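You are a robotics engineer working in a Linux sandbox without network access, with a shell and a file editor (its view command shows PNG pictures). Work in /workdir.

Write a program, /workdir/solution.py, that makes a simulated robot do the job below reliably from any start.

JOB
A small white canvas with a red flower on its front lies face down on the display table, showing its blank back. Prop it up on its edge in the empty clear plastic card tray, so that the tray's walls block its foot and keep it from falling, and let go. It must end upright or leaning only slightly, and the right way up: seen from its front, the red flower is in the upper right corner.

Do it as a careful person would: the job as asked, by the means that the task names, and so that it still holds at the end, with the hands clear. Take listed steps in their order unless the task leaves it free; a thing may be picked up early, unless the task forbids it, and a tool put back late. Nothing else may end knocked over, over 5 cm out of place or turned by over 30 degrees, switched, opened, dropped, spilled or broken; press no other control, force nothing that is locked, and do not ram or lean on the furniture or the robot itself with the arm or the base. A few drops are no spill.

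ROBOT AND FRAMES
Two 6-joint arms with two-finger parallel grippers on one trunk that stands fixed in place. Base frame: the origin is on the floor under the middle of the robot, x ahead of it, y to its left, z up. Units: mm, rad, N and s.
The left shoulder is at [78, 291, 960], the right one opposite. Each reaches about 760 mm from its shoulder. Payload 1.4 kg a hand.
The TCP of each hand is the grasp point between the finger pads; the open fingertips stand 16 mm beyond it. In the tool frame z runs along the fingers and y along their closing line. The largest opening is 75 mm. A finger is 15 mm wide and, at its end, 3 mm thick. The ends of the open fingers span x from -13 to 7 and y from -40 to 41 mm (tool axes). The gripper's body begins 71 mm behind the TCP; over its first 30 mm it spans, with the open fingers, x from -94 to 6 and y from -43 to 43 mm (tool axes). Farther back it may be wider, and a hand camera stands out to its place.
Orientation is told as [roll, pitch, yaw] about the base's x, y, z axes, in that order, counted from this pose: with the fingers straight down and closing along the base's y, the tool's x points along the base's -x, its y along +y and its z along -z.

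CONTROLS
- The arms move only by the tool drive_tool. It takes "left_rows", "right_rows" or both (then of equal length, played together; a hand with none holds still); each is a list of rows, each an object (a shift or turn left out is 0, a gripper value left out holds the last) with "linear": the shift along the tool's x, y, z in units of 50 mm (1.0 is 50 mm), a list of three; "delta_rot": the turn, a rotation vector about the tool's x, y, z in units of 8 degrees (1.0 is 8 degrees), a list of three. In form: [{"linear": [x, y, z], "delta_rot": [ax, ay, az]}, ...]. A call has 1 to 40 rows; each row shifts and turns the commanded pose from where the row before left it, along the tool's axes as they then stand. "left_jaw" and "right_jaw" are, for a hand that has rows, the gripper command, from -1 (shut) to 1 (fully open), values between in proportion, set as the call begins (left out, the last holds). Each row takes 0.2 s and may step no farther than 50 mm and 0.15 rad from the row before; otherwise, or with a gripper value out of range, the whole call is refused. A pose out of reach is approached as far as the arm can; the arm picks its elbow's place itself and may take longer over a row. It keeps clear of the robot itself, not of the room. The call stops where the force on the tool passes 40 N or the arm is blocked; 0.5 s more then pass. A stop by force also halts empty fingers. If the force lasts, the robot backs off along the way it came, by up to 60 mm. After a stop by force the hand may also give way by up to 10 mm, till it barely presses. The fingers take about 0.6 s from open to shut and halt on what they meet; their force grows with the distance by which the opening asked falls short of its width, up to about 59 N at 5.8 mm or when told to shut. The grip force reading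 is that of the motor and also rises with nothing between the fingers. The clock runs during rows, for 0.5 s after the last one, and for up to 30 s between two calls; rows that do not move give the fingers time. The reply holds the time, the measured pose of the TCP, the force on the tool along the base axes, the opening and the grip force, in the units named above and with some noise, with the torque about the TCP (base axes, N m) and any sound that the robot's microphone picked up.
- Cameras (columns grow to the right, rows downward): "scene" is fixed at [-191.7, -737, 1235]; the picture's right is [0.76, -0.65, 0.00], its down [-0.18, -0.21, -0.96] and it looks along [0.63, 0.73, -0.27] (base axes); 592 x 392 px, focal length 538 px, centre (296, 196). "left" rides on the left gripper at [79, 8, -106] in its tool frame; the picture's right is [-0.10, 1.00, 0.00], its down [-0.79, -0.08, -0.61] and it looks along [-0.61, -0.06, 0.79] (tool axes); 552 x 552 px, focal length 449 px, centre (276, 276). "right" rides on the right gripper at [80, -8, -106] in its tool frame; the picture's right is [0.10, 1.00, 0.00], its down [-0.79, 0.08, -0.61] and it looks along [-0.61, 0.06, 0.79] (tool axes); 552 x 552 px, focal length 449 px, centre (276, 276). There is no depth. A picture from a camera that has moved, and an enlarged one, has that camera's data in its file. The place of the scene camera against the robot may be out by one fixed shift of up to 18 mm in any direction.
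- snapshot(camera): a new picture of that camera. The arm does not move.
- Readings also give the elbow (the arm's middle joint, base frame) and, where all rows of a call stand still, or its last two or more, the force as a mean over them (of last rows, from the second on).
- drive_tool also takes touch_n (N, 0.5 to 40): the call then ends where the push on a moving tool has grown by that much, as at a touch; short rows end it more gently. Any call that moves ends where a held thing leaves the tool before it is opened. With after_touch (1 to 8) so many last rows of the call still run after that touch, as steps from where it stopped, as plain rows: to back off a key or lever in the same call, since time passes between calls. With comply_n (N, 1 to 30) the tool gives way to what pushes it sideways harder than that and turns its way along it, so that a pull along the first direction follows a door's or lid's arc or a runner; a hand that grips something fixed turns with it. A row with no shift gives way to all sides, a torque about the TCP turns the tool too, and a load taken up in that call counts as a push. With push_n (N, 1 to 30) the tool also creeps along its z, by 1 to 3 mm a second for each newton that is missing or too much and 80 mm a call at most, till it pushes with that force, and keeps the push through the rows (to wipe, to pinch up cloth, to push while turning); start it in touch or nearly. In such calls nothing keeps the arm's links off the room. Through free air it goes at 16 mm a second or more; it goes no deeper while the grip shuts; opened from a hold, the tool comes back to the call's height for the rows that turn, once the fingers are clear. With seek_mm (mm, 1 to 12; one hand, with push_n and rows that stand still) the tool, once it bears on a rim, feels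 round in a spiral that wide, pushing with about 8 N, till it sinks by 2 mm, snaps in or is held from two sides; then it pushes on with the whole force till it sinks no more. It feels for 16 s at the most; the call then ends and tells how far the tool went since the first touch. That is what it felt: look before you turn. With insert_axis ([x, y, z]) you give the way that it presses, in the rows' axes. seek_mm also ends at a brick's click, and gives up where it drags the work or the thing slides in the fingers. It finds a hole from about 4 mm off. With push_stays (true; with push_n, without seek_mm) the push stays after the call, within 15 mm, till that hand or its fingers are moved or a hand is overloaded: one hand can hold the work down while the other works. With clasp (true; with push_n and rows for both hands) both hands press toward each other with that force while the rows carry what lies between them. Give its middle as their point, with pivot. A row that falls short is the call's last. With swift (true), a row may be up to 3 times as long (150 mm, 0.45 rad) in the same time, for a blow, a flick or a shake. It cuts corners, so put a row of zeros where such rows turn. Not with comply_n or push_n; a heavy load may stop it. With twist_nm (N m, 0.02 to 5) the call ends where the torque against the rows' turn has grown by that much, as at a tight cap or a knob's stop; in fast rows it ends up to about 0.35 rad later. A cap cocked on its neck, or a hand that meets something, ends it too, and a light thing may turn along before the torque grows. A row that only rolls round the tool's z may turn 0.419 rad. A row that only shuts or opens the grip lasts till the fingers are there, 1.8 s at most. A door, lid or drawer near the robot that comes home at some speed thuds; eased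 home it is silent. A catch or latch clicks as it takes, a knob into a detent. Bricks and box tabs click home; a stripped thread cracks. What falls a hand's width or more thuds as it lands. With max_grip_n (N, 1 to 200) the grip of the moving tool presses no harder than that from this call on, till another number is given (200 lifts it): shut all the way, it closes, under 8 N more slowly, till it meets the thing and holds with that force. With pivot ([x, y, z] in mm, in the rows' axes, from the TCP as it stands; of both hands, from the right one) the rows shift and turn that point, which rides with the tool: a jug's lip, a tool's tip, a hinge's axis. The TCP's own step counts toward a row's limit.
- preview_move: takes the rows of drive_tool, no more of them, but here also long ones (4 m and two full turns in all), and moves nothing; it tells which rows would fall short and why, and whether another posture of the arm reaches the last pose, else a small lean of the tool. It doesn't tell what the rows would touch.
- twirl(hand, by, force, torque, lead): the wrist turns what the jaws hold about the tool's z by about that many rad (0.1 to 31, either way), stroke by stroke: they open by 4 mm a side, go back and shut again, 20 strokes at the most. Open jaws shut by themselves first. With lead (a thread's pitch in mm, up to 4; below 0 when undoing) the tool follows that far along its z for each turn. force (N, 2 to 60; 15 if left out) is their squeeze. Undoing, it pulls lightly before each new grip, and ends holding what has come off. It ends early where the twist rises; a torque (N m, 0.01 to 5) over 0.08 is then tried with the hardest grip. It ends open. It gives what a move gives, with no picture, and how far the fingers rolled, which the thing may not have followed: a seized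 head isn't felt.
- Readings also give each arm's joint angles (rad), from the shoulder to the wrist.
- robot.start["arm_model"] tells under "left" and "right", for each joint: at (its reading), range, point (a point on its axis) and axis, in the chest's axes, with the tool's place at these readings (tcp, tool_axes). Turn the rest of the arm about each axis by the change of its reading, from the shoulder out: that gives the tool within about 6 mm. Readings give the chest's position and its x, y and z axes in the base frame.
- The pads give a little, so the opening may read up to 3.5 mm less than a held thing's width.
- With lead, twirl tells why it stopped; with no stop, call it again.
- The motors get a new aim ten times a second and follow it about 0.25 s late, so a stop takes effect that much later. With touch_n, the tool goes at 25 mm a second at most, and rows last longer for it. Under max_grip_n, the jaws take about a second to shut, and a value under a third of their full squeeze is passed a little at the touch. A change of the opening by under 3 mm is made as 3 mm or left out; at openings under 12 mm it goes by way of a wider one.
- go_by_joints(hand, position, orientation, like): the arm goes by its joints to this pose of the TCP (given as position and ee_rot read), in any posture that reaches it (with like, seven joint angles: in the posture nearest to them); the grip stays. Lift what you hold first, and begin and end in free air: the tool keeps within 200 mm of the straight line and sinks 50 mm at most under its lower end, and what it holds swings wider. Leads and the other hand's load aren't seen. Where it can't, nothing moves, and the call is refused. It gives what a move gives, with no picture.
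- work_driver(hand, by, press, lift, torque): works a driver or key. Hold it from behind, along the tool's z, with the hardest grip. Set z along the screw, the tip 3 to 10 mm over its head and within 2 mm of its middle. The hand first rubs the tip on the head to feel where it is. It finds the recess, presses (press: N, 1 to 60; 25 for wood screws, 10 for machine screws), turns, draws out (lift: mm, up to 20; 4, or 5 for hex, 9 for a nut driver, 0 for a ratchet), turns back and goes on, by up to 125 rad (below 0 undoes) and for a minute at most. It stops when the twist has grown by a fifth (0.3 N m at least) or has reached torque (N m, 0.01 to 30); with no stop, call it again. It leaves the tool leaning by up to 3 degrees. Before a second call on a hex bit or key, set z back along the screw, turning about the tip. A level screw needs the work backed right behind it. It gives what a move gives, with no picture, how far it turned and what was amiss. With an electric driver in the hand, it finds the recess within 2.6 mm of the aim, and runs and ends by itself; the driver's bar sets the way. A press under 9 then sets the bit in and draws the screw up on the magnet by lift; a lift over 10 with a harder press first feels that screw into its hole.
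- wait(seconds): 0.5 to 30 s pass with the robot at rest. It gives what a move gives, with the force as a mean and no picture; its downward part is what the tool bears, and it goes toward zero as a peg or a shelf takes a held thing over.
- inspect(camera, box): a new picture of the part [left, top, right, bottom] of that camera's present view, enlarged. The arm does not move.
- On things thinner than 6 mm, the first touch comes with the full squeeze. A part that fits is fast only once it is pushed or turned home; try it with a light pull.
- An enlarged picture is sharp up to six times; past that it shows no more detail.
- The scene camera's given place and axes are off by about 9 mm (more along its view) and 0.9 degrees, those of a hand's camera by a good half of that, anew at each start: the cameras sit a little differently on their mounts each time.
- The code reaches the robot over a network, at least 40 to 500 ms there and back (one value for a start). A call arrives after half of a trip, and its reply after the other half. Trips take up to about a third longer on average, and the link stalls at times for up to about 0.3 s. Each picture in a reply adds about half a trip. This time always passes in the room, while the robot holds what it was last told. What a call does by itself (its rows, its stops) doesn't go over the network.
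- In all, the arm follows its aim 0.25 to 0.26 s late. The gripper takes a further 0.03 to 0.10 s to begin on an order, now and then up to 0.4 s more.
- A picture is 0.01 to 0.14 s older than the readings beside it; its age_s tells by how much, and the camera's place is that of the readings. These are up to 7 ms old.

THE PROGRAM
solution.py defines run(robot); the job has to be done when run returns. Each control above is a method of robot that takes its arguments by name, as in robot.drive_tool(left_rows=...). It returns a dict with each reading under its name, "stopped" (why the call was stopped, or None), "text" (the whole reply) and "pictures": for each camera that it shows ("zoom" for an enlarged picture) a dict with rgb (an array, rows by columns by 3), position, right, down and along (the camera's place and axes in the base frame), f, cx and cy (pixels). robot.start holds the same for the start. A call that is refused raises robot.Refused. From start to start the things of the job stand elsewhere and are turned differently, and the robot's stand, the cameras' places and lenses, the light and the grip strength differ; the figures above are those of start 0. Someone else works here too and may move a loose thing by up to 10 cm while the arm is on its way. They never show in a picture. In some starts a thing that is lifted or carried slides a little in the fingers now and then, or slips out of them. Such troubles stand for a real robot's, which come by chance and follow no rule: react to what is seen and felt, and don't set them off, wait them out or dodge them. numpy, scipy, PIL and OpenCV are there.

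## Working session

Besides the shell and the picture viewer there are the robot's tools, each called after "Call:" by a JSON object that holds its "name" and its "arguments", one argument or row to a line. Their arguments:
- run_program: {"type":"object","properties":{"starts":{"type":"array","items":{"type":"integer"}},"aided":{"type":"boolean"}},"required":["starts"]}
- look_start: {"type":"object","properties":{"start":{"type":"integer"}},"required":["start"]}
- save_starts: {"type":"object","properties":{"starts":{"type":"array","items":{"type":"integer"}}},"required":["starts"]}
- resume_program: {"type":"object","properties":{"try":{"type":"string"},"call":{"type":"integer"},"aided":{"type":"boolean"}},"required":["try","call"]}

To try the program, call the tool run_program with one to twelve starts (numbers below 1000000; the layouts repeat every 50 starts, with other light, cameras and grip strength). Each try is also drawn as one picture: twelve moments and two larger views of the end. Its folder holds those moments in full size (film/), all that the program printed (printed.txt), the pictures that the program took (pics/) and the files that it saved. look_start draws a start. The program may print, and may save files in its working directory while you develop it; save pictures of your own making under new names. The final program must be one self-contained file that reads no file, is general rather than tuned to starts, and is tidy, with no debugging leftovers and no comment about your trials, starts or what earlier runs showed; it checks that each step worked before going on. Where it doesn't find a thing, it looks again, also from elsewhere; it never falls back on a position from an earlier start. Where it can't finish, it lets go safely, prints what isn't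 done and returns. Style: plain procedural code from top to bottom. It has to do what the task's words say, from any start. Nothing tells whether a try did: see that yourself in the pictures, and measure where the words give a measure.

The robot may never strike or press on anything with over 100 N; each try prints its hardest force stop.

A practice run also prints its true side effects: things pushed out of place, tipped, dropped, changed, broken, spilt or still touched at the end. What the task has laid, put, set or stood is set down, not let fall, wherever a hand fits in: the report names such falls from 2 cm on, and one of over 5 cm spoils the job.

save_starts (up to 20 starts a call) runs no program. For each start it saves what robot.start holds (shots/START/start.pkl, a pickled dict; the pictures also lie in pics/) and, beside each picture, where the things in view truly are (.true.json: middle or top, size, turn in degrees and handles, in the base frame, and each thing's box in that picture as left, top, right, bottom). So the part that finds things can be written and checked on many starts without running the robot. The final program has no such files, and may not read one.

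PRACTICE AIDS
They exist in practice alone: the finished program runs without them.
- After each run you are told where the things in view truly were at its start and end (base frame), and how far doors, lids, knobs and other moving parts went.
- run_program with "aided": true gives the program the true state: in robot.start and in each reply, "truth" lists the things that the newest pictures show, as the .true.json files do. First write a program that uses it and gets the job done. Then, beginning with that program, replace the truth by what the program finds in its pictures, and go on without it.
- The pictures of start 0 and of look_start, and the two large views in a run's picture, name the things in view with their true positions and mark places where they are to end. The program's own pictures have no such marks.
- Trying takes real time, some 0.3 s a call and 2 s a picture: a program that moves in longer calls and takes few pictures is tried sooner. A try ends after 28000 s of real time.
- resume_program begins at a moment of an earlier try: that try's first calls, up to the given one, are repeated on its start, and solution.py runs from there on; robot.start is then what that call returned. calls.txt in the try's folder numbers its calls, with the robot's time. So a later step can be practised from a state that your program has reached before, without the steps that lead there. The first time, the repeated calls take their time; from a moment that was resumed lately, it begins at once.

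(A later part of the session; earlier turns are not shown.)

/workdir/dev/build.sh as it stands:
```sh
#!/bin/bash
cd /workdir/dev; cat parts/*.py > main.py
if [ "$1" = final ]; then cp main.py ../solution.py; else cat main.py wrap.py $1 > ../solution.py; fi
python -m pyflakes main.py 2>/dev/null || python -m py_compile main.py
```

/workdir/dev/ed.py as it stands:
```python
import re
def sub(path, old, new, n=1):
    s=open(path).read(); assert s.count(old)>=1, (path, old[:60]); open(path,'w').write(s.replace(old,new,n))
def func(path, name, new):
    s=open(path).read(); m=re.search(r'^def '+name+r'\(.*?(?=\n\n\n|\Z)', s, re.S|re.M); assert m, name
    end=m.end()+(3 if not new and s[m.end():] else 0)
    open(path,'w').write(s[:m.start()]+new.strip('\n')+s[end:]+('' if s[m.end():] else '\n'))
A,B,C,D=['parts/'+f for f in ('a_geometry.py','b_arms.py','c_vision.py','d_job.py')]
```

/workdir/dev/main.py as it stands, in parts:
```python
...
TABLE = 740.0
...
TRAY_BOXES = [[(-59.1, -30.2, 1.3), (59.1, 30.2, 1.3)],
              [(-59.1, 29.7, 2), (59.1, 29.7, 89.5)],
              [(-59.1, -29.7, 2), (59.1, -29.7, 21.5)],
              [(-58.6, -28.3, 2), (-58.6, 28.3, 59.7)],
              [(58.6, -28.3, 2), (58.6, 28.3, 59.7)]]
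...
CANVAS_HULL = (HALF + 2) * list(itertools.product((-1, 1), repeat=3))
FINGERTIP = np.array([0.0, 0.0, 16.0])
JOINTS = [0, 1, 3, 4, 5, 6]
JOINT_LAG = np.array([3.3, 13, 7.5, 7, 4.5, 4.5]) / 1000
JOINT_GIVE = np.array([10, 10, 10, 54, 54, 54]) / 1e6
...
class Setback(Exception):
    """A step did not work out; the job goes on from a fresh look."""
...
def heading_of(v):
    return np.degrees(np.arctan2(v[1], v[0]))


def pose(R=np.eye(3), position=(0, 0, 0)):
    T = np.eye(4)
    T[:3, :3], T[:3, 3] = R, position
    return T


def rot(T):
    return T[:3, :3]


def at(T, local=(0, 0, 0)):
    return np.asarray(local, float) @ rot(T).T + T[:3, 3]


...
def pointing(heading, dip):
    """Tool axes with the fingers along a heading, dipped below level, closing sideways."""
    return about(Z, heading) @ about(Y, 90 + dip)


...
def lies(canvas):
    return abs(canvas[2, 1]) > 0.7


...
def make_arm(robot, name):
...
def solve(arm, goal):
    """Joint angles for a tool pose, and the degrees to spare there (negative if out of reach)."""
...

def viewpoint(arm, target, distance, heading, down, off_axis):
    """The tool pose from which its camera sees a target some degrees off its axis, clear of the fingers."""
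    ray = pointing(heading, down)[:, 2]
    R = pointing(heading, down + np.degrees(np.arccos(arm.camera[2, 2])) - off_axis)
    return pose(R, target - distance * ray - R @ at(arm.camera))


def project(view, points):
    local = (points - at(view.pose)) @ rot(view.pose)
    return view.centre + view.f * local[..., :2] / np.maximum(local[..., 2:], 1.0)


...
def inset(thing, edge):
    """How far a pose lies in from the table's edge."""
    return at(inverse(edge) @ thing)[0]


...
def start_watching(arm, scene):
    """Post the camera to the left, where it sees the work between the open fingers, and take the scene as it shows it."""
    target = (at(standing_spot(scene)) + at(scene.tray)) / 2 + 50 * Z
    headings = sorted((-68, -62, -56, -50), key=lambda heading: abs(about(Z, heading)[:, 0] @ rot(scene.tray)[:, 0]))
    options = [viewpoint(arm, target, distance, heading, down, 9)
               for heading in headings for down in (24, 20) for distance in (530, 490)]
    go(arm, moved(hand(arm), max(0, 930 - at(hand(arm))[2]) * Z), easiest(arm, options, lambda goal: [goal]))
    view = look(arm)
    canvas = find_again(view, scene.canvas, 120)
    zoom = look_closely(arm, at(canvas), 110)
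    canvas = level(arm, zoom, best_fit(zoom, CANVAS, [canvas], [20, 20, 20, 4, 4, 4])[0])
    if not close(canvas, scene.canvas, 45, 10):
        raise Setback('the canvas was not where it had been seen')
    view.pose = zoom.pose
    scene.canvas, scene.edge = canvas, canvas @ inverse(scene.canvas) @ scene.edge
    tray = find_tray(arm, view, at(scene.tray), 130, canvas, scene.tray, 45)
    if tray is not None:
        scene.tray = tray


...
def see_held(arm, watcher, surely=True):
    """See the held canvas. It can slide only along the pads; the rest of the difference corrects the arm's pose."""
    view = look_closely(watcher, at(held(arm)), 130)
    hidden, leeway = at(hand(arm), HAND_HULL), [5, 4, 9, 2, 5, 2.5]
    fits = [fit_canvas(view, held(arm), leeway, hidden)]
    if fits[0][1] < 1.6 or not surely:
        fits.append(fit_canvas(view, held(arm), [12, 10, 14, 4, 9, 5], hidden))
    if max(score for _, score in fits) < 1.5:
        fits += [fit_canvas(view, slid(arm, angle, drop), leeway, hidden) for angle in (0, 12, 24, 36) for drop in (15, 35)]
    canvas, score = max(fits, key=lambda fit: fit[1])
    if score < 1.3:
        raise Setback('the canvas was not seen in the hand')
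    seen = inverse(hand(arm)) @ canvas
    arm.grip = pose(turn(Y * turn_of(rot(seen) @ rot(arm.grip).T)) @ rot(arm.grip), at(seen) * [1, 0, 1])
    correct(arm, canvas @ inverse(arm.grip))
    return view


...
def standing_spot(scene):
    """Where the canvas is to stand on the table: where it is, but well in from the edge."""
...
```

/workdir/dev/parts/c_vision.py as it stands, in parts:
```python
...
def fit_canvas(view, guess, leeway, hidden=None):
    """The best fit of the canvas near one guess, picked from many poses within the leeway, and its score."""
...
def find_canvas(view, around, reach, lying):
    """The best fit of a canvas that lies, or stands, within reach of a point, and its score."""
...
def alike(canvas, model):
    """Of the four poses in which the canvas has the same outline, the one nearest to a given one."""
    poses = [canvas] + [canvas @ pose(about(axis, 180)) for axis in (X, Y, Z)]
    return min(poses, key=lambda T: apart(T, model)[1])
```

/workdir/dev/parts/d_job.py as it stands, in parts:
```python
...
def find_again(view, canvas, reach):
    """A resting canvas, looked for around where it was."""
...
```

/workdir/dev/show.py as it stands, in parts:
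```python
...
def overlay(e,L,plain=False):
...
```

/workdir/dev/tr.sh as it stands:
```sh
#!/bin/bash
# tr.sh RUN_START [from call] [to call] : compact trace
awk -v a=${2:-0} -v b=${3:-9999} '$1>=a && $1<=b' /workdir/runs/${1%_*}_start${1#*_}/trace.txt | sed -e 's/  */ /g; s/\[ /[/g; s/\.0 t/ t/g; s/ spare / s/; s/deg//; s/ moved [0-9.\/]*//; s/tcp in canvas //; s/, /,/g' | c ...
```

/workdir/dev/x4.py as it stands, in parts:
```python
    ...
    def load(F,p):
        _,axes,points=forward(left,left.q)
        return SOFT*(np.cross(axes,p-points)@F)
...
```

```bash
cd /workdir/dev; cat show.py | head -50; python show.py 046_211 88 65 67
```

```text
import sys,pickle,glob
from main import *
def overlay(e,L,plain=False):
    kind=e[0]
    view=e[3] if kind=='fit' else e[2]
    im=np.ascontiguousarray(view.rgb).copy()
    if im.mean()<120: im=np.clip(im*(120/im.mean()),0,255).astype(np.uint8)
    def line(a,b,col):
        a,b=project(view,np.array([a,b])); cv2.line(im,tuple(((a-.5)*16).astype(int)),tuple(((b-.5)*16).astype(int)),col,1,cv2.LINE_AA,4)
    if not plain:
      if kind=='fit':
        m=CANVAS if e[2]=='C' else TRAY
        mid,half,_=seen_pieces(view,m,e[4][0],m is CANVAS)
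        for a,b in zip(mid-.4*half,mid+.4*half): line(a,b,(255,0,0))
        if len(e)>7:
          for H,w in e[7]:
            if np.linalg.norm(at(H)-at(view.pose))<200: continue
            for s in (-1,1):
                P=at(H,[[7,s*w/2,-40],[7,s*w/2,16],[-8,s*w/2,16],[-55,s*w/2,-30]])
                for a,b in zip(P,P[1:]): line(a,b,(0,255,255) if s>0 else (255,255,0))
        if len(e)>8 and e[8] is not None: cv2.polylines(im,[cv2.convexHull(project(view,e[8]).astype(np.int32))],True,(0,255,255),1)
      else:
        for y in range(-260,260,20): line(at(e[3][0],[0,y,0]),at(e[3][0],[0,y+8,0]),(255,0,0))
    im=np.ascontiguousarray(im[::-1,::-1])
    cv2.putText(im,f"{e[1]} {e[2] if kind=='fit' else 'E'} {e[4][1] if kind=='fit' else e[3][1]:.2f}",(5,20),0,.6,(255,255,0),2)
    return im
if __name__=='__main__':
    ims=[]
    for a in sys.argv[1:]:
        if a.startswith('-'): continue
        if '_' in a: L=pickle.load(open(f'/workdir/runs/{a.split("_")[0]}_start{a.split("_")[1]}/log.pkl','rb')); continue
        kind='edge' if a[0]=='e' else 'fit'; n=int(a.strip('eCTp'))
        es=[e for e in L if e[0]==kind and e[1]==n and (a[0] not in 'CT' or e[2]==a[0])]
        ims.append(overlay(es[-1],L,a.endswith('p')))
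    k=3 if len(ims)!=4 else 2; k=min(k,len(ims))
    while len(ims)%k: ims.append(ims[0]*0)
    M=np.vstack([np.hstack(ims[i:i+k]) for i in range(0,len(ims),k)])
    if '-s' in sys.argv: M=cv2.resize(M,None,fx=.7,fy=.7,interpolation=cv2.INTER_AREA)
    cv2.imwrite('/tmp/a.png',M[...,::-1])
```

View /tmp/a.png

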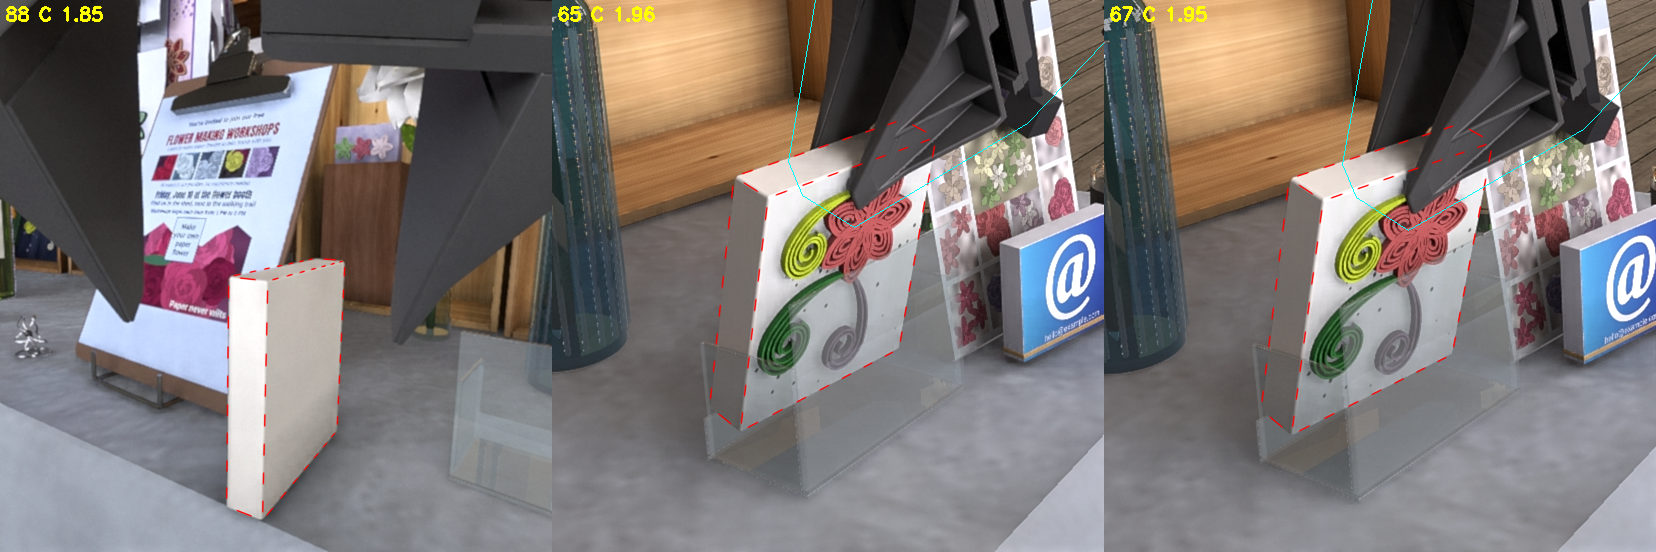

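```bash
cd /workdir/dev; cat > /tmp/s.py <<'E'
import sys; sys.path.insert(0,'/workdir/dev')
from show import *
L=pickle.load(open('/workdir/runs/046_start211/log.pkl','rb'))
es=[e for e in L if e[0]=='fit' and e[1] in (88,108,128,129,130) and e[2]=='C'][:5:2]
M=np.hstack([overlay(e,L) for e in es]); cv2.imwrite('/tmp/a.png',M[...,::-1])
E
python /tmp/s.py; ./tr.sh 046_211 135 180 | grep -v "go r\|^.... *[0-9.]* *>" | cut -c1-200
```

```text
136 319.7 FIT C [608.0 4.5 821.0 hx4.7 upz+ t1.1] score 1.86 | C=[600,1,821] y-176 t1 T=[665,-154,785] y85 t0
136 319.7 held h 19 [-7.3 -0. 43.2] dip 39.3 corr [2.3 1.1 -1.4] [4.8 -0.2 -0.5]
138 322.5 FIT C [607.6 1.0 855.3 hx4.7 upz+ t0.0] score 1.89 | C=[599,-2,855] y-176 t0 T=[665,-154,785] y85 t0
138 322.5 held h 54.2 [-6.5 -0. 42.4] dip 39.6 corr [2.4 1.1 -1. ] [4.7 2.3 -0.5]
140 325.9 FIT C [593.8 -4.7 925.9 hx5.5 upz+ t12.0] score 1.77 | C=[586,-7,925] y-176 t12 T=[665,-154,785] y85 t0
140 325.9 held h 114.8 [-5.4 -0. 42.8] dip 39.6 corr [2.7 1.2 0.2] [4.8 0.7 -0.5]
140 325.9 chose (0,11,-9,0)
142 333.4 FIT C [656.7 -178.0 931.0 hx78.7 upz+ t13.8] score 1.95 | C=[644,-182,931] y-102 t14 T=[665,-154,785] y85 t0
142 333.4 held h 121.5 [-7.2 -0. 42.3] dip 36.8 corr [3. 2.2 -0.4] [8.5 -0.1 0.3]
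143 333.4 FIT T [674.0 -143.8 742.4 hx85.5 upz+ t0.1] score 0.98 | C=[644,-182,931] y-102 t14 T=[665,-154,785] y85 t0
144 333.4 FIT T [679.4 -150.8 738.5 hx85.1 upz+ t0.4] score 1.26 | C=[644,-182,931] y-102 t14 T=[665,-154,785] y85 t0
144 333.4 chose (0,8,-9,0)
147 340.6 FIT C [661.7 -178.3 921.6 hx77.0 upz+ t14.1] score 1.97 | C=[647,-180,923] y-104 t14 T=[665,-154,785] y85 t0
147 340.6 held h 109.7 [-5.2 -0. 44. ] dip 36.9 corr [3.1 2.4 -0.7] [11.1 -0.7 0.7]
153 348.8 FIT C [669.1 -155.6 880.8 hx76.9 upz+ t14.8] score 1.89 | C=[654,-157,883] y-104 t14 T=[665,-154,785] y85 t0
153 348.8 held h 68.6 [-2.4 -0. 44.9] dip 37.0 corr [3.1 2.1 -1.2] [12.1 -1. 0.8]
156 352.6 FIT C [669.4 -154.3 885.8 hx77.7 upz+ t14.0] score 1.84 | C=[652,-154,889] y-103 t14 T=[665,-154,785] y85 t0
156 352.6 held h 74.1 [-2.3 -0. 44.6] dip 36.8 corr [3.1 2.1 -1. ] [13.7 -1.4 1.1]
158 356.0 FIT C [671.3 -153.5 854.1 hx77.5 upz+ t14.1] score 1.81 | C=[654,-153,858] y-103 t14 T=[665,-154,785] y85 t0
158 356.0 held h 42.3 [-2.1 -0. 45.8] dip 36.7 corr [3.1 2.1 -1.2] [13.7 -1.4 1.1]
160 359.0 FIT C [667.3 -166.4 851.1 hx77.8 upz+ t14.1] score 1.85 | C=[649,-166,855] y-103 t14 T=[663,-156,785] y83 t0
160 359.0 held h 39.3 [-2.9 -0. 47.2] dip 36.7 corr [3.1 2.1 -1. ] [13.4 -1.3 1. ]
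162 363.4 FIT C [672.2 -154.6 839.5 hx75.7 upz+ t8.1] score 1.84 | C=[656,-157,842] y-105 t8 T=[663,-158,785] y82 t0
162 363.4 held h 36.8 [-3.3 -0. 45.1] dip 36.9 corr [3.1 1.8 -1.3] [13.4 -1.3 1. ]
164 366.2 FIT C [678.9 -151.2 813.8 hx76.4 upz+ t8.3] score 1.97 | C=[664,-155,816] y-105 t9 T=[663,-157,785] y82 t0
164 366.2 held h 11.5 [-4.2 -0. 50.6] dip 36.9 corr [3.1 2.1 -0.9] [12.5 -1.1 0.9]
166 368.7 FIT C [677.5 -150.6 802.9 hx76.1 upz+ t8.2] score 1.88 | C=[662,-154,805] y-105 t9 T=[664,-157,785] y81 t0
166 368.7 held h 0.5 [-4.8 -0. 50.8] dip 36.9 corr [3. 2. -0.7] [12.2 -1. 0.8]
167 371.0 jaw r 42 -> 41.3 C=[666,-155,805] y-105 t5
171 379.6 FIT C [685.3 -150.7 802.6 hx76.1 upz+ t0.0] score 1.84 | C=[672,-157,804] y-105 t0 T=[664,-157,785] y81 t0
171 379.6 flower [685.3 -150.7 802.6 hx76.1 upz+ t0.0]
172 379.6 FIT T [670.9 -141.8 739.8 hx81.9 upz+ t0.4] score 0.63 | C=[672,-157,804] y-105 t0 T=[664,-157,785] y81 t0
173 379.6 FIT T [676.4 -149.4 740.0 hx-98.7 upz+ t0.8] score 0.64 | C=[672,-157,804] y-105 t0 T=[664,-157,785] y81 t0
174 379.6 FIT T [675.6 -148.2 740.6 hx81.2 upz+ t0.4] score 0.57 | C=[672,-157,804] y-105 t0 T=[664,-157,785] y81 t0
174 379.6 end cpu 111.308905247 C=[672,-157,804] y-105 t0 T=[664,-157,785] y81 t0
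```

View /tmp/a.png

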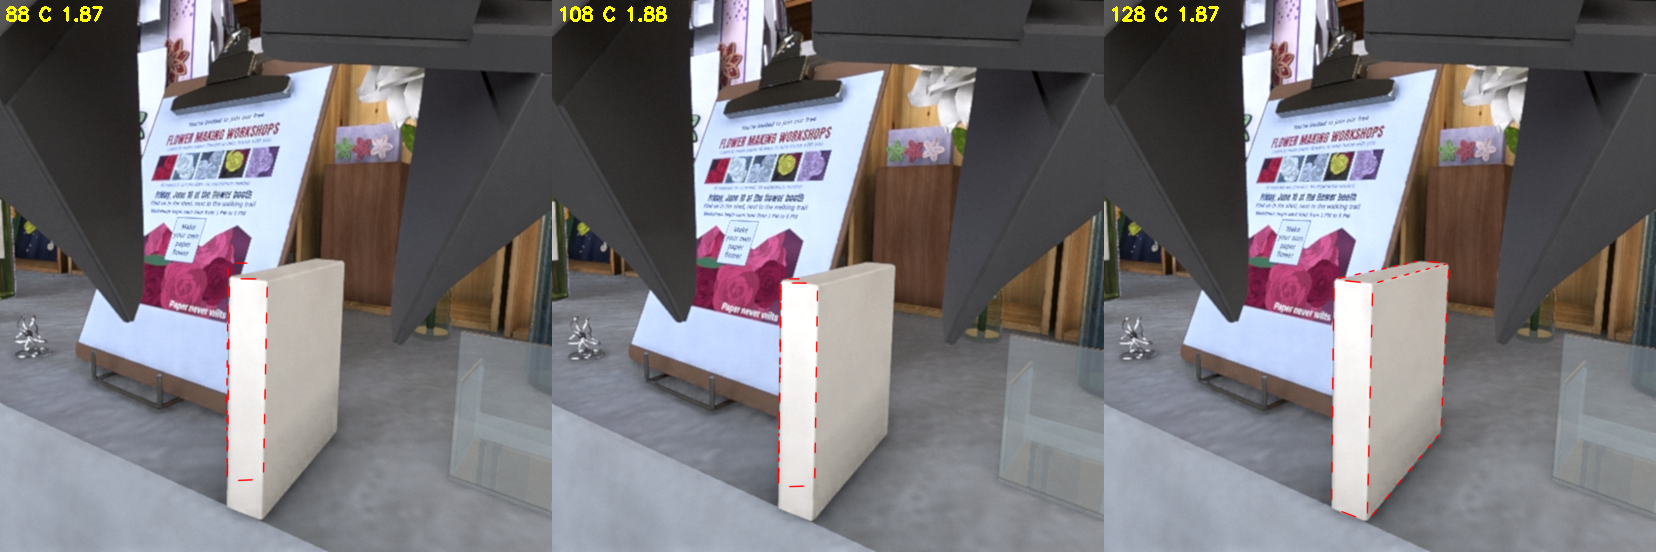

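```bash
cd /workdir/dev; cat > /tmp/e.py <<'E'
import sys; sys.path.insert(0,'/workdir/dev')
from ed import *
func(D,'find_again','''def find_again(view, canvas, reach):
    """A resting canvas where it was, unless it shows more clearly somewhere else within reach."""
    seen, score = fit_canvas(view, canvas, [18, 18, 10, 3, 3, 5])
    elsewhere, score_there = find_canvas(view, at(canvas), reach, lies(canvas))
    if score_there > score + (0.1 if lies(canvas) else 0.35):
        seen, score = elsewhere, score_there
    if score < 1.3:
        raise Setback('the canvas was not where it had been seen')
    return alike(seen, canvas)
''')
E
python /tmp/e.py; ./build.sh;  ./tr.sh 046_225 56 101 | grep -v "^.... *[0-9.]* *>" | cut -c1-170
```

```text
 56 129.9 FIT C [640.6 75.2 813.4 hx0.3 upz+ t0.0] score 1.93 | C=[651,87,812] y-177 t0 T=[751,-10,785] y1 t0
 56 129.9 held h 12.3 [-28.4 0. 22.1] dip -5.7 corr [-1.3 -0. -1.8] [-6.1 -12.3 -3.4]
 57 132.4 go r [612.3 74.5 819.1] err [0.5 1. 5.5] 0.6 s15 w24.5 C=[653,86,802] y-178 t1
 58 132.4 FIT C [642.5 74.1 803.0 hx-0.4 upz+ t0.5] score 1.91 | C=[653,86,802] y-178 t1 T=[751,-10,785] y1 t0
 58 132.4 held h 1.3 [-29.4 0. 21.9] dip -5.6 corr [-1.2 -0. -1.7] [-6.2 -13.7 -3.4]
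 59 135.6 jaw r 52 -> 51.5 C=[653,86,801] y-178 t0
 60 138.6 go r [636.5 74.1 830. ] err [0.5 -0.5 -1.5] 0.2 s11 w51.5 C=[653,86,801] y-178 t0
 61 140.6 jaw r 0 -> 24.5 C=[653,86,801] y-178 t1
 63 143.1 go r [637. 73.6 853.5] err [-0.3 -0.7 -2.5] 0.4 s11 w24.5 C=[651,85,820] y-177 t0
 64 143.1 FIT C [640.8 74.1 821.5 hx-0.1 upz+ t0.0] score 1.91 | C=[651,85,820] y-177 t0 T=[751,-10,785] y1 t0
 64 143.1 held h 20.4 [-4.2 0.1 29.4] dip 14.8 corr [-1. -0. -1.8] [-6.2 -12.7 -3.4]
 65 145.7 go r [638.3 74.2 885.5] err [0.1 0.3 -0.9] 0.2 s10 w24.5 C=[653,85,854] y-177 t0
 66 145.7 FIT C [642.8 74.2 855.4 hx-0.2 upz+ t0.0] score 1.91 | C=[653,85,854] y-177 t0 T=[751,-10,785] y1 t0
 66 145.7 held h 54.3 [-4.4 0.1 29.1] dip 15.0 corr [-1.5 -0. -1.7] [-6.2 -12.6 -3.4]
 67 149.0 go r [618.2 74.3 953.5] err [0.2 0.7 -1.6] 0.2 s16 w24.5 C=[641,85,925] y-178 t12
 68 149.0 FIT C [630.6 74.5 926.5 hx-0.9 upz+ t12.2] score 1.85 | C=[641,85,925] y-178 t12 T=[751,-10,785] y1 t0
 68 149.0 held h 115.4 [-6.5 0.1 27.4] dip 15.4 corr [-2. -0. -2.3] [-6.2 -12.6 -3.4]
 68 149.0 chose (0,0,0,0)
 69 152.9 go r [614.7 -26.9 951.3] err [1.1 -0.8 0.6] 0.3 s27 w24.5 C=[636,-15,926] y-179 t12
 70 152.9 FIT C [621.5 -28.0 927.0 hx-2.4 upz+ t12.0] score 1.42 | C=[636,-15,926] y-179 t12 T=[751,-10,785] y1 t0
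 70 152.9 FIT C [619.4 -21.6 929.2 hx-6.2 upz+ t11.3] score 1.50 | C=[636,-15,926] y-179 t12 T=[751,-10,785] y1 t0
 70 152.9 FIT C [621.5 -28.1 926.9 hx-2.4 upz+ t12.1] score 1.39 | C=[636,-15,926] y-179 t12 T=[751,-10,785] y1 t0
 70 152.9 FIT C [627.5 -30.5 902.4 hx-1.6 upz+ t12.4] score 0.78 | C=[636,-15,926] y-179 t12 T=[751,-10,785] y1 t0
 70 152.9 FIT C [620.7 -25.9 927.5 hx-3.2 upz+ t11.6] score 1.40 | C=[636,-15,926] y-179 t12 T=[751,-10,785] y1 t0
 70 152.9 FIT C [634.2 -31.1 887.3 hx-4.7 upz+ t1.5] score 0.57 | C=[636,-15,926] y-179 t12 T=[751,-10,785] y1 t0
 70 152.9 FIT C [633.6 -28.0 912.7 hx-4.8 upz+ t3.7] score 0.49 | C=[636,-15,926] y-179 t12 T=[751,-10,785] y1 t0
 70 152.9 FIT C [612.3 -29.6 873.9 hx-0.8 upz+ t7.0] score 0.41 | C=[636,-15,926] y-179 t12 T=[751,-10,785] y1 t0
 70 152.9 FIT C [613.8 -28.9 919.3 hx-2.2 upz+ t30.0] score 0.48 | C=[636,-15,926] y-179 t12 T=[751,-10,785] y1 t0
 70 152.9 FIT C [612.9 -27.2 862.2 hx-5.2 upz+ t20.3] score 0.42 | C=[636,-15,926] y-179 t12 T=[751,-10,785] y1 t0
 70 152.9 held h 118.8 [0.7 0.1 22.9] dip 13.6 corr [3. -0.1 -5.4] [-6. -7.9 -3.5]
 71 152.9 FIT T [737.6 -29.2 740.3 hx-1.1 upz+ t0.5] score 0.83 | C=[636,-16,926] y-179 t12 T=[751,-10,785] y1 t0
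 72 152.9 FIT T [734.6 -25.1 741.8 hx-2.1 upz+ t0.3] score 1.29 | C=[636,-16,926] y-179 t12 T=[751,-10,785] y1 t0
 72 152.9 chose (0,0,0,0)
 73 165.4 go r [622.7 -26. 948.5] err [0.2 0.4 6. ] 0.7 s27 w24.5 C=[644,-20,929] y-175 t14
 74 166.7 go r [622.7 -26. 948.5] err [-0.2 0.2 1.3] 0.4 s27 w24.5 C=[643,-20,924] y-175 t14
 75 166.7 FIT C [626.8 -27.2 927.9 hx-2.5 upz+ t11.8] score 1.70 | C=[643,-20,924] y-175 t14 T=[751,-10,785] y1 t0
 75 166.7 held h 116.7 [0.2 0.1 22.3] dip 13.0 corr [5. -0.1 -5.3] [-6.1 -10.1 -3.5]
 76 169.5 go r [622.3 -25.9 908.8] err [-0.1 -0.9 -3.6] 0.5 s27 w24.5 C=[645,-22,881] y-174 t15
 77 172.2 go r [725.1 -29.7 904.8] err [-0.4 -0.8 1.6] 0.2 s12 w24.5 C=[746,-23,881] y-174 t15
 78 172.2 FIT C [729.7 -38.9 883.0 hx0.8 upz+ t13.3] score 1.81 | C=[746,-23,881] y-174 t15 T=[751,-10,785] y1 t0
 78 172.2 held h 70.9 [0. 0.1 24. ] dip 13.9 corr [1.8 0. -3.2] [-6.4 -16.9 -3.5]
 79 174.4 go r [724.6 -29.7 906.4] err [-0.3 0.4 1.3] 0.2 s11 w24.5 C=[747,-18,881] y-177 t13
 80 174.4 FIT C [731.4 -34.4 882.6 hx-1.4 upz+ t12.9] score 1.95 | C=[747,-18,881] y-177 t13 T=[751,-10,785] y1 t0
 80 174.4 held h 70.8 [-1.6 0.1 26.2] dip 14.6 corr [-0.1 0. -3.2] [-6.5 -20.8 -3.5]
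 81 176.7 go r [722.5 -29.6 908.2] err [-0.4 -0.8 -5.5] 0.7 s11 w24.5 C=[744,-14,876] y-177 t12
 82 177.9 go r [722.5 -29.6 908.2] err [-0.5 1.2 -1.5] 0.1 s11 w24.5 C=[744,-12,879] y-178 t12
 83 177.9 FIT C [729.0 -28.5 880.4 hx-1.2 upz+ t12.2] score 1.95 | C=[744,-12,879] y-178 t12 T=[751,-10,785] y1 t0
 83 177.9 held h 69.2 [-1.3 0.1 27.1] dip 14.9 corr [-0.6 0. -2.3] [-6.5 -20.5 -3.5]
 84 181.3 go r [722.6 -29.6 882.2] err [1.1 1.4 4.8] 0.3 s10 w24.5 C=[746,-12,861] y-179 t12
 85 181.3 FIT C [730.8 -28.4 862.2 hx-1.5 upz+ t12.5] score 1.91 | C=[746,-12,861] y-179 t12 T=[751,-10,785] y1 t0
 85 181.3 held h 50.9 [-1.5 0.1 25.8] dip 15.3 corr [-0.8 0. -1.9] [-6.5 -20.3 -3.5]
 86 184.3 go r [705.7 -29. 879.8] err [1.2 0.4 -0.5] 0.3 s14 w24.5 C=[729,-14,852] y-179 t12
 87 184.3 FIT C [714.0 -29.1 853.3 hx-2.2 upz+ t12.1] score 1.86 | C=[729,-14,853] y-179 t12 T=[742,-10,785] y1 t0
 87 184.3 held h 42.3 [-1.5 0.1 26.9] dip 15.1 corr [-0.8 0. -2. ] [-6.5 -20.4 -3.5]
 88 188.5 go r [724.9 -29.7 861.9] err [0.7 2.4 6.2] 0.8 s4 w24.5 C=[741,-8,840] y-179 t1
 89 188.5 FIT C [726.1 -25.0 840.6 hx-1.7 upz+ t0.9] score 1.99 | C=[741,-8,840] y-179 t1 T=[741,-10,785] y1 t0
 89 188.5 held h 38.8 [-0.2 0.1 27.5] dip 15.1 corr [-0.3 0. -1.6] [-6.4 -18.5 -3.5]
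 90 191.3 go r [732.2 -30. 842.5] err [0.1 1. 1.3] 0.2 s1 w24.5 C=[747,-12,816] y-179 t0
 91 191.3 FIT C [732.1 -28.0 816.4 hx-2.6 upz+ t0.0] score 1.97 | C=[747,-12,816] y-179 t0 T=[744,-10,785] y1 t0
 91 191.3 held h 15.1 [0.1 0.1 27.4] dip 14.8 corr [0.2 0. -2.1] [-6.4 -17.6 -3.5]
 92 194.0 go r [732.5 -30. 826.9] err [1.3 1.6 6.9] 0.8 s1 w24.5 C=[749,-12,804] y-179 t1
 93 194.0 FIT C [734.0 -28.6 805.3 hx-2.9 upz+ t0.0] score 1.97 | C=[749,-12,804] y-179 t1 T=[746,-10,785] y1 t0
 93 194.0 held h 3.8 [-0.1 0.1 28.5] dip 14.4 corr [0.3 0. -2.8] [-6.4 -18. -3.5]
 94 196.3 jaw r 42 -> 41.4 C=[749,-11,805] y-179 t1
 95 199.5 go r [675.6 -26. 888.4] err [0.4 -0.5 -2.4] 0.3 s16 w41.4 C=[749,-12,804] y-179 t0
 96 201.4 go r [605.6 -26. 923.4] err [0.8 0.1 0.5] 0.4 s25 w41.4 C=[749,-12,804] y-179 t0
 97 205.2 go r [380. -350. 1000.] err [0.8 0. 5.2] 0.7 s28 w41.4 C=[749,-12,804] y-179 t0
 98 205.2 FIT C [734.2 -28.4 804.9 hx-2.7 upz+ t0.0] score 1.93 | C=[749,-12,804] y-179 t0 T=[746,-10,742] y1 tNone
 98 205.2 flower [734.2 -28.4 804.9 hx-2.7 upz+ t0.0]
 99 205.2 FIT T [702.6 -52.5 739.8 hx-68.6 upz+ t0.0] score 0.68 | C=[749,-12,804] y-179 t0 T=[746,-10,742] y1 tNone
100 205.2 FIT T [711.7 -75.9 739.6 hx-68.6 upz+ t0.3] score 0.81 | C=[749,-12,804] y-179 t0 T=[746,-10,742] y1 tNone
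101 205.2 FIT T [727.0 -15.4 744.3 hx-3.5 upz+ t0.5] score 0.43 | C=[749,-12,804] y-179 t0 T=[746,-10,742] y1 tNone
101 205.2 end cpu 44.938300084 C=[749,-12,804] y-179 t0 T=[746,-10,742] y1 tNone
```

```bash
cd /workdir/dev; cat > /tmp/s.py <<'E'
import sys; sys.path.insert(0,'/workdir/dev')
from show import *
L=pickle.load(open('/workdir/runs/046_start225/log.pkl','rb'))
es=[e for e in L if e[0]=='fit' and e[1] in (70,)][:2]+[e for e in L if e[0]=='fit' and e[1] in (100,)]
for e in es:
    e[3].rgb=np.ascontiguousarray(e[3].rgb).copy()
    for b in e[3].blind: cv2.polylines(e[3].rgb,[b],True,(0,255,0),1)
M=np.hstack([overlay(e,L) for e in es]); cv2.imwrite('/tmp/a.png',M[...,::-1])
E
python /tmp/s.py
```

```text
(no output)
```

View /tmp/a.png

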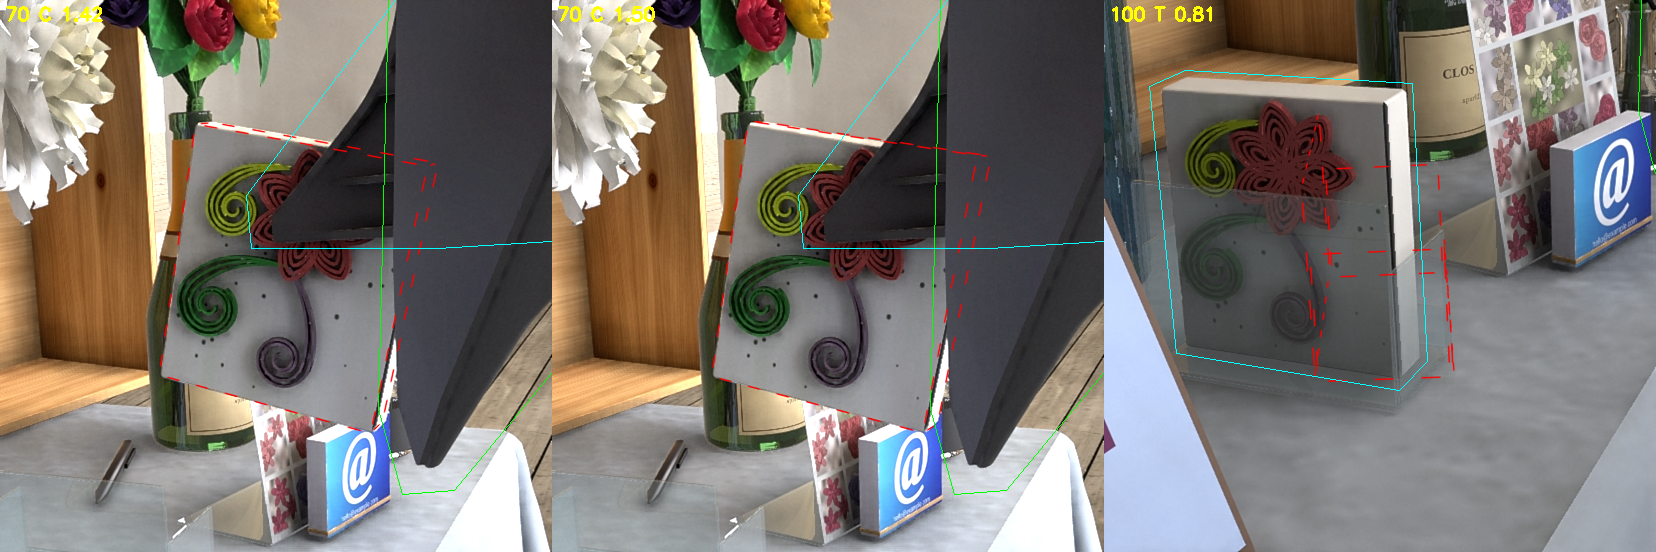

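```bash
cd /workdir/dev; cat > k11.py <<'E'
import sys,pickle,glob
from main import *
np.set_printoptions(precision=0,suppress=True,linewidth=200)
for d in sorted(glob.glob(f'/workdir/runs/{sys.argv[1]}_*')):
    L=pickle.load(open(d+'/log.pkl','rb'))
    m=[]; 
    for e in L:
        if e[0]=='fit' and e[2]=='C' and e[8] is not None and e[4][1]>1.3:
            v=e[3]; P=project(v,at(e[4][0],CANVAS_HULL)); s=np.linalg.norm(at(e[4][0])-at(v.pose))/v.f
            m.append([min(-cv2.pointPolygonTest(b,p.tolist(),True) for p in P)*s for b in v.blind[:2]]+[e[1],e[4][1]*100])
        if e[0]=='fit' and e[2]=='T' and e[3].f>600 and e[4][1]>0.9: last=e
    m=np.array(m); v=last[3]; P=project(v,at(last[4][0],np.array(TRAY_BOXES).reshape(-1,3))); s=np.linalg.norm(at(last[4][0])-at(v.pose))/v.f
    print(d[-3:],'far side',m[m[:,0].argmin()][[0,2,3]],'near side',m[m[:,1].argmin()][[1,2,3]],'tray',np.array([min(-cv2.pointPolygonTest(b,p.tolist(),True) for p in P)*s for b in v.blind[:2]]), 'cam',at(v.pose),'head %.0f'%heading_of(v.pose[:3,2]))
E
python k11.py 046
```

```text
202 far side [-16.  53. 169.] near side [ 50.  57. 177.] tray [84. 82.] cam [ 487.  431. 1028.] head -72
205 far side [ -5.  60. 188.] near side [ 30.  62. 165.] tray [113.  54.] cam [ 386. -177. 1084.] head 35
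206 far side [-10.  56. 175.] near side [ 52.  65. 179.] tray [169.  12.] cam [ 376. -179. 1083.] head 33
208 far side [ 37.  53. 190.] near side [-10.  57. 186.] tray [114.  65.] cam [ 443.  399. 1051.] head -72
211 far side [  2.  44. 185.] near side [ 58. 142. 195.] tray [100. 104.] cam [ 320.  300. 1039.] head -53
216 far side [-14.  57. 177.] near side [ 41.  66. 194.] tray [161.   8.] cam [ 377. -179. 1086.] head 33
225 far side [ 61.  83. 195.] near side [-29.  70. 140.] tray [ 58. 118.] cam [ 470.  476. 1009.] head -65
228 far side [-16.  56. 172.] near side [ 79.  64. 197.] tray [106. 115.] cam [ 303.  332. 1043.] head -54
233 far side [  8.  80. 188.] near side [ 11.  74. 192.] tray [  1. 165.] cam [517. 395. 999.] head -72
234 far side [  8.  71. 188.] near side [ 38.  68. 186.] tray [  5. 175.] cam [ 473.  422. 1038.] head -64
```

```bash
cd /workdir/dev; cat > k12.py <<'E'
import sys,pickle,glob,json
from main import *
from PIL import Image
np.set_printoptions(precision=0,suppress=True,linewidth=200)
st=pickle.load(open('/workdir/shots/1/start.pkl','rb'))
for d in sorted(glob.glob(f'/workdir/runs/{sys.argv[1]}_*')):
    name='left'
    p=json.load(open(f'{d}/pics/000_{name}.json')); p['rgb']=np.array(Image.open(f'{d}/pics/000_{name}.png').convert('RGB'))
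    S=dict(st); S['pictures']=dict(st['pictures']); q=dict(st['pictures'][name]); q.update(rgb=p['rgb'],f=p['f'],cx=p['cx'],cy=p['cy']); S['pictures'][name]=q
    arm=make_arm(SimpleNamespace(start=S),name)
    print(d[-3:],at(arm.camera))
E
python k12.py 046
```

```text
202 [  85.   10. -108.]
205 [  80.    5. -107.]
206 [ 81.  12. -99.]
208 [  83.    6. -106.]
211 [  84.    8. -111.]
216 [  79.    7. -106.]
225 [  85.    6. -107.]
228 [  76.    7. -107.]
233 [  79.    7. -115.]
234 [  79.   14. -109.]
```

```bash
cd /workdir/dev; cat > /tmp/e.py <<'E'
import sys; sys.path.insert(0,'/workdir/dev')
from ed import *
func(C,'viewpoint','''def viewpoint(arm, target, distance, heading, down, off_axis):
    """The tool pose from which its camera sees a target some degrees off its axis, midway between the fingers."""
    ray = pointing(heading, down)[:, 2]
    R = pointing(heading, down + np.degrees(np.arccos(arm.camera[2, 2])) - off_axis)
    return pose(R, target - distance * ray - R @ (at(arm.camera) * [1, 1 - distance / CAMERA_TO_FINGERS, 1]))
''')
sub(A,"FINGERTIP = np.array([0.0, 0.0, 16.0])\n","FINGERTIP = np.array([0.0, 0.0, 16.0])\nCAMERA_TO_FINGERS = 130.0\n")
sub(D,'''    target = (at(standing_spot(scene)) + at(scene.tray)) / 2 + 50 * Z
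''','''    before_tray = at(scene.tray) + min(0, 45 - inset(scene.tray, scene.edge)) * rot(scene.edge)[:, 0]
    target = (2 * at(standing_spot(scene)) + at(scene.tray) + before_tray) / 4 + 50 * Z
''')
sub(D,'''    canvas, score = max(fits, key=lambda fit: fit[1])
    if score < 1.3:
        raise Setback('the canvas was not seen in the hand')''','''    canvas, score = max(fits, key=lambda fit: fit[1] + 0.1 * (fit is fits[0]))
    if score < 1.2:
        raise Setback('the canvas was not seen in the hand')''')
E
python /tmp/e.py; ./build.sh; cat > k13.py <<'E'
import sys,pickle
from main import *
np.set_printoptions(precision=0,suppress=True,linewidth=200)
st=pickle.load(open('/workdir/shots/1/start.pkl','rb'))
R=make_arm(SimpleNamespace(start=st),'right'); Lf=make_arm(SimpleNamespace(start=st),'left')
for yc in (3,8,15):
  R.camera[1,3]=-yc; Lf.camera[1,3]=yc
  print('yc',yc)
  for arm, heading, x, y in ((R, 30, 630, -35), (R, 20, 700, -70), (Lf, -30, 680, -30),(R, 5, 640, -180), (Lf, -10, 640, 100)):
    target = np.array([x, y, TABLE])
    options = [viewpoint(arm, target, distance, heading, down, 15) for distance in (450, 490) for down in (50, 45, 40)]
    print(np.array([solve(arm,o)[1] for o in options]), at(options[0]))
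  for x,y in ((592,-19),(642,81),(642,-19),(592,81),(730,31)):
    options = [viewpoint(Lf, np.array([x,y,752.]), distance, heading, down, 12) for heading in (-10, -20, -30) for down in (30, 22) for distance in (270, 320)]
    print('near',np.array([solve(Lf,o)[1] for o in options]))
  for x,y in ((600,-85),(655,20),(680,-60),(600,20)):
    options = [viewpoint(Lf, np.array([x,y,820.]), distance, heading, down, 9) for heading in (-68,-62,-56,-50) for down in (24, 20) for distance in (530, 490)]
    print('watch',np.array([solve(Lf,o)[1] for o in options]),at(options[0]))
E
python k13.py
```

```text
yc 3
[ 8. 19. 26.  6. 20. 27.] [ 480. -130. 1004.]
[-30.  10.  20. -20.  12.  22.] [ 536. -138. 1004.]
[-54.   4.  17. -45.   7.  19.] [ 531.   65. 1001.]
[16. 24. 30. 12. 24. 29.] [ 464. -203. 1004.]
[12. 21. 28. 10. 22. 29.] [ 467.  138. 1001.]
near [23. 27. 29. 27. 24. 29. 29. 24. 25. 30. 29. 24.]
near [24. 29. 29. 25. 25. 30. 29. 24. 24. 29. 29. 25.]
near [16. 21. 23. 29. 18. 23. 25. 29. 18. 24. 26. 29.]
near [30. 26. 24. 20. 29. 25. 23. 19. 29. 26. 24. 20.]
near [-9. 12. 15. 22.  2. 14. 16. 23. -4. 13. 15. 23.]
watch [20. 21. 24. 24. 26. 26. 30. 30. 29. 30. 25. 26. 26. 27. 22. 23.] [478. 243. 995.]
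watch [-6.  5.  5. 11. 14. 17. 19. 20. 23. 23. 26. 27. 28. 28. 28. 28.] [533. 348. 995.]
watch [ 2.  3. 10. 10. 15. 14. 20. 19. 22. 21. 26. 25. 27. 25. 29. 30.] [558. 268. 995.]
watch [ 8. 16. 13. 21. 18. 24. 24. 27. 27. 29. 28. 28. 27. 27. 24. 23.] [478. 348. 995.]
yc 8
[ 8. 19. 26.  5. 19. 27.] [ 486. -141. 1004.]
[-30.  10.  20. -21.  12.  22.] [ 540. -149. 1004.]
[-55.   3.  17. -46.   7.  19.] [ 537.   75. 1001.]
[16. 24. 29. 12. 24. 29.] [ 465. -215. 1004.]
[13. 22. 28. 10. 22. 29.] [ 469.  150. 1001.]
near [23. 27. 29. 26. 25. 29. 29. 24. 25. 30. 28. 24.]
near [24. 29. 29. 24. 25. 30. 29. 24. 24. 28. 30. 25.]
near [16. 22. 24. 29. 18. 24. 25. 29. 18. 24. 26. 29.]
near [29. 26. 24. 20. 29. 25. 23. 19. 30. 26. 24. 20.]
near [-4. 13. 15. 23.  2. 14. 16. 23. -8. 12. 15. 22.]
watch [18. 19. 22. 23. 25. 25. 28. 28. 29. 29. 26. 27. 27. 28. 23. 23.] [492. 249. 995.]
watch [-15.  -3.  -0.   8.  11.  14.  17.  18.  21.  21.  25.  25.  27.  26.  30.  30.] [547. 354. 995.]
watch [-19. -20.   5.   6.  12.  12.  17.  17.  20.  19.  25.  24.  25.  24.  30.  29.] [572. 274. 995.]
watch [ 5. 13. 10. 18. 17. 22. 22. 25. 25. 28. 30. 29. 28. 28. 25. 25.] [492. 354. 995.]
yc 15
[ 7. 18. 26.  4. 19. 26.] [ 495. -156. 1004.]
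[-32.  10.  20. -22.  12.  22.] [ 546. -165. 1004.]
[-56.   2.  16. -48.   6.  18.] [ 545.   90. 1001.]
[17. 24. 29. 13. 25. 29.] [ 467. -232. 1004.]
[13. 22. 29. 11. 23. 30.] [ 472.  167. 1001.]
near [24. 28. 30. 26. 25. 30. 29. 24. 25. 30. 29. 24.]
near [25. 29. 29. 24. 25. 29. 29. 24. 24. 28. 30. 25.]
near [17. 23. 24. 30. 18. 24. 26. 29. 18. 24. 26. 29.]
near [29. 25. 24. 19. 29. 25. 23. 19. 30. 26. 24. 20.]
near [  1.  14.  15.  23.   2.  14.  16.  23. -12.  12.  15.  22.]
watch [15. 16. 19. 20. 22. 22. 26. 26. 28. 27. 28. 29. 28. 29. 24. 25.] [512. 257. 995.]
watch [-39. -17. -20.  -4.   6.  10.  13.  15.  18.  19.  22.  22.  24.  24.  28.  28.] [567. 362. 995.]
watch [-34. -35. -20. -16.   7.   7.  14.  14.  17.  17.  22.  21.  23.  22.  28.  27.] [592. 282. 995.]
watch [-0.  9.  6. 15. 14. 20. 20. 23. 23. 26. 28. 29. 30. 30. 27. 26.] [512. 362. 995.]
```

```bash
cd /workdir/runs; grep -l "slipped out" */trace.txt; echo; grep -h SETBACK 0[2-4]*/trace.txt | sed 's/^ *[0-9]* *[0-9.]* *//; s/ C=.*//' | sort | uniq -c | sort -rn; ls -d 0[2-4]* | wc -l; cat /workdir/dev/x9.py
```

```text
     16 SETBACK the canvas and the tray were not found ['do_job', 'survey'] 
      7 SETBACK the canvas was not seen upright in the tray ['do_job', 'check_result'] 
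      6 SETBACK the canvas was not where it had been seen ['do_job', 'start_watching', 'find_again'] 
      5 SETBACK the work is out of reach of the left arm ['do_job', 'draw_over_edge', 'pull', 'easiest'] 
      5 SETBACK the canvas did not come over the table's edge ['do_job', 'draw_over_edge'] 
      5 SETBACK a pose is out of reach of the left arm ['do_job', 'survey', 'go'] 
      3 SETBACK the canvas's far edge is out of reach ['do_job', 'draw_over_edge', 'pull'] 
      3 SETBACK the canvas did not come down ['do_job', 'set_into_tray', 'set_down'] 
      2 SETBACK the canvas was not where it had been seen ['do_job', 'reach_round', 'take_bearings'] 
      1 SETBACK the tray was not where it had been seen ['do_job', 'set_into_tray', 'bring_over_tray'] 
      1 SETBACK the tray was not where it had been seen ['do_job', 'place', 'set_into_tray', 'bring_over_tray'] 
      1 SETBACK the canvas was not where it had been seen ['do_job', 'pick_up'] 
      1 SETBACK the canvas was not seen in the hand ['do_job', 'set_into_tray', 'hold_at', 'see_held'] 
      1 SETBACK the canvas was not seen in the hand ['do_job', 'set_into_tray', 'bring_over_tray', 'hold_at', 'see_held'] 
      1 SETBACK the canvas is turned so that it cannot be set upright ['do_job', 'near_side'] 
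      1 SETBACK the canvas did not come down ['do_job', 'place', 'set_into_tray', 'set_down'] 
      1 SETBACK stopped in row 5 (right hand): the held thing left the tool; the commanded pose is now the measured one ['do_job', 'place', 'carry_to_spot', 'carry', 'go', 'drive'] 
      1 SETBACK stopped in row 14 (right hand): the held thing left the tool; the commanded pose is now the measured one ['do_job', 'set_into_tray', 'carry', 'go', 'drive'] 
      1 SETBACK a pose is out of reach of the right arm ['do_job', 'set_into_tray', 'release', 'go'] 
      1 SETBACK a pose is out of reach of the right arm ['do_job', 'place', 'set_into_tray', 'hold_at', 'settle', 'go'] 
117

_drag = drag
_H = []
def drag(arm, scene, dips):
    c = _TR['C']['centre']; _drag(arm, scene, dips); d = _TR['C']['centre']
    _H.append(f"d{dips[0]}>{c[0]-d[0]:.0f}")
_pull = pull
def pull(arm, hooked, distance, inward):
    c = _TR['C']['centre']; r = _pull(arm, hooked, distance, inward); d = _TR['C']['centre']
    _H.append(f"h{np.degrees(np.arcsin(-hooked[2,2])):.0f}{'' if r else '!'}:{distance:.0f}>{c[0]-d[0]:.0f}")
    return r
def _run(robot):
    left, right = make_arm(robot, 'left'), make_arm(robot, 'right')
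    scene = SimpleNamespace(top=Y, edge=None, tray=None)
    survey(left,right,scene); c0=np.array(_TR['C']['centre'])
    for k in range(2):
        try: draw_over_edge(left,scene)
        except Setback as e: print('SETBACK',e)
        print(' '.join(_H), 'inset %.0f' % inset(scene.canvas, scene.edge), 'true', np.array(_TR['C']['centre'])[:2]-c0[:2], _TR['C']['yaw']); _H.clear()
        if k: break
        R=pointing(0,22); T=pose(R,at(scene.canvas)+[-70,-10,4]-R@FINGERTIP)
        R2=pointing(0,38); T2=pose(R2,at(scene.canvas)+[-70+16+82,-14,6]-R2@FINGERTIP)
        go(left,moved(T,60*Z),T); go(left,T2,pace=6,free=False); go(left,moved(hand(left),60*Z-20*X))
        open_to(left,75); scene.canvas=moved(scene.canvas,80*X)
```

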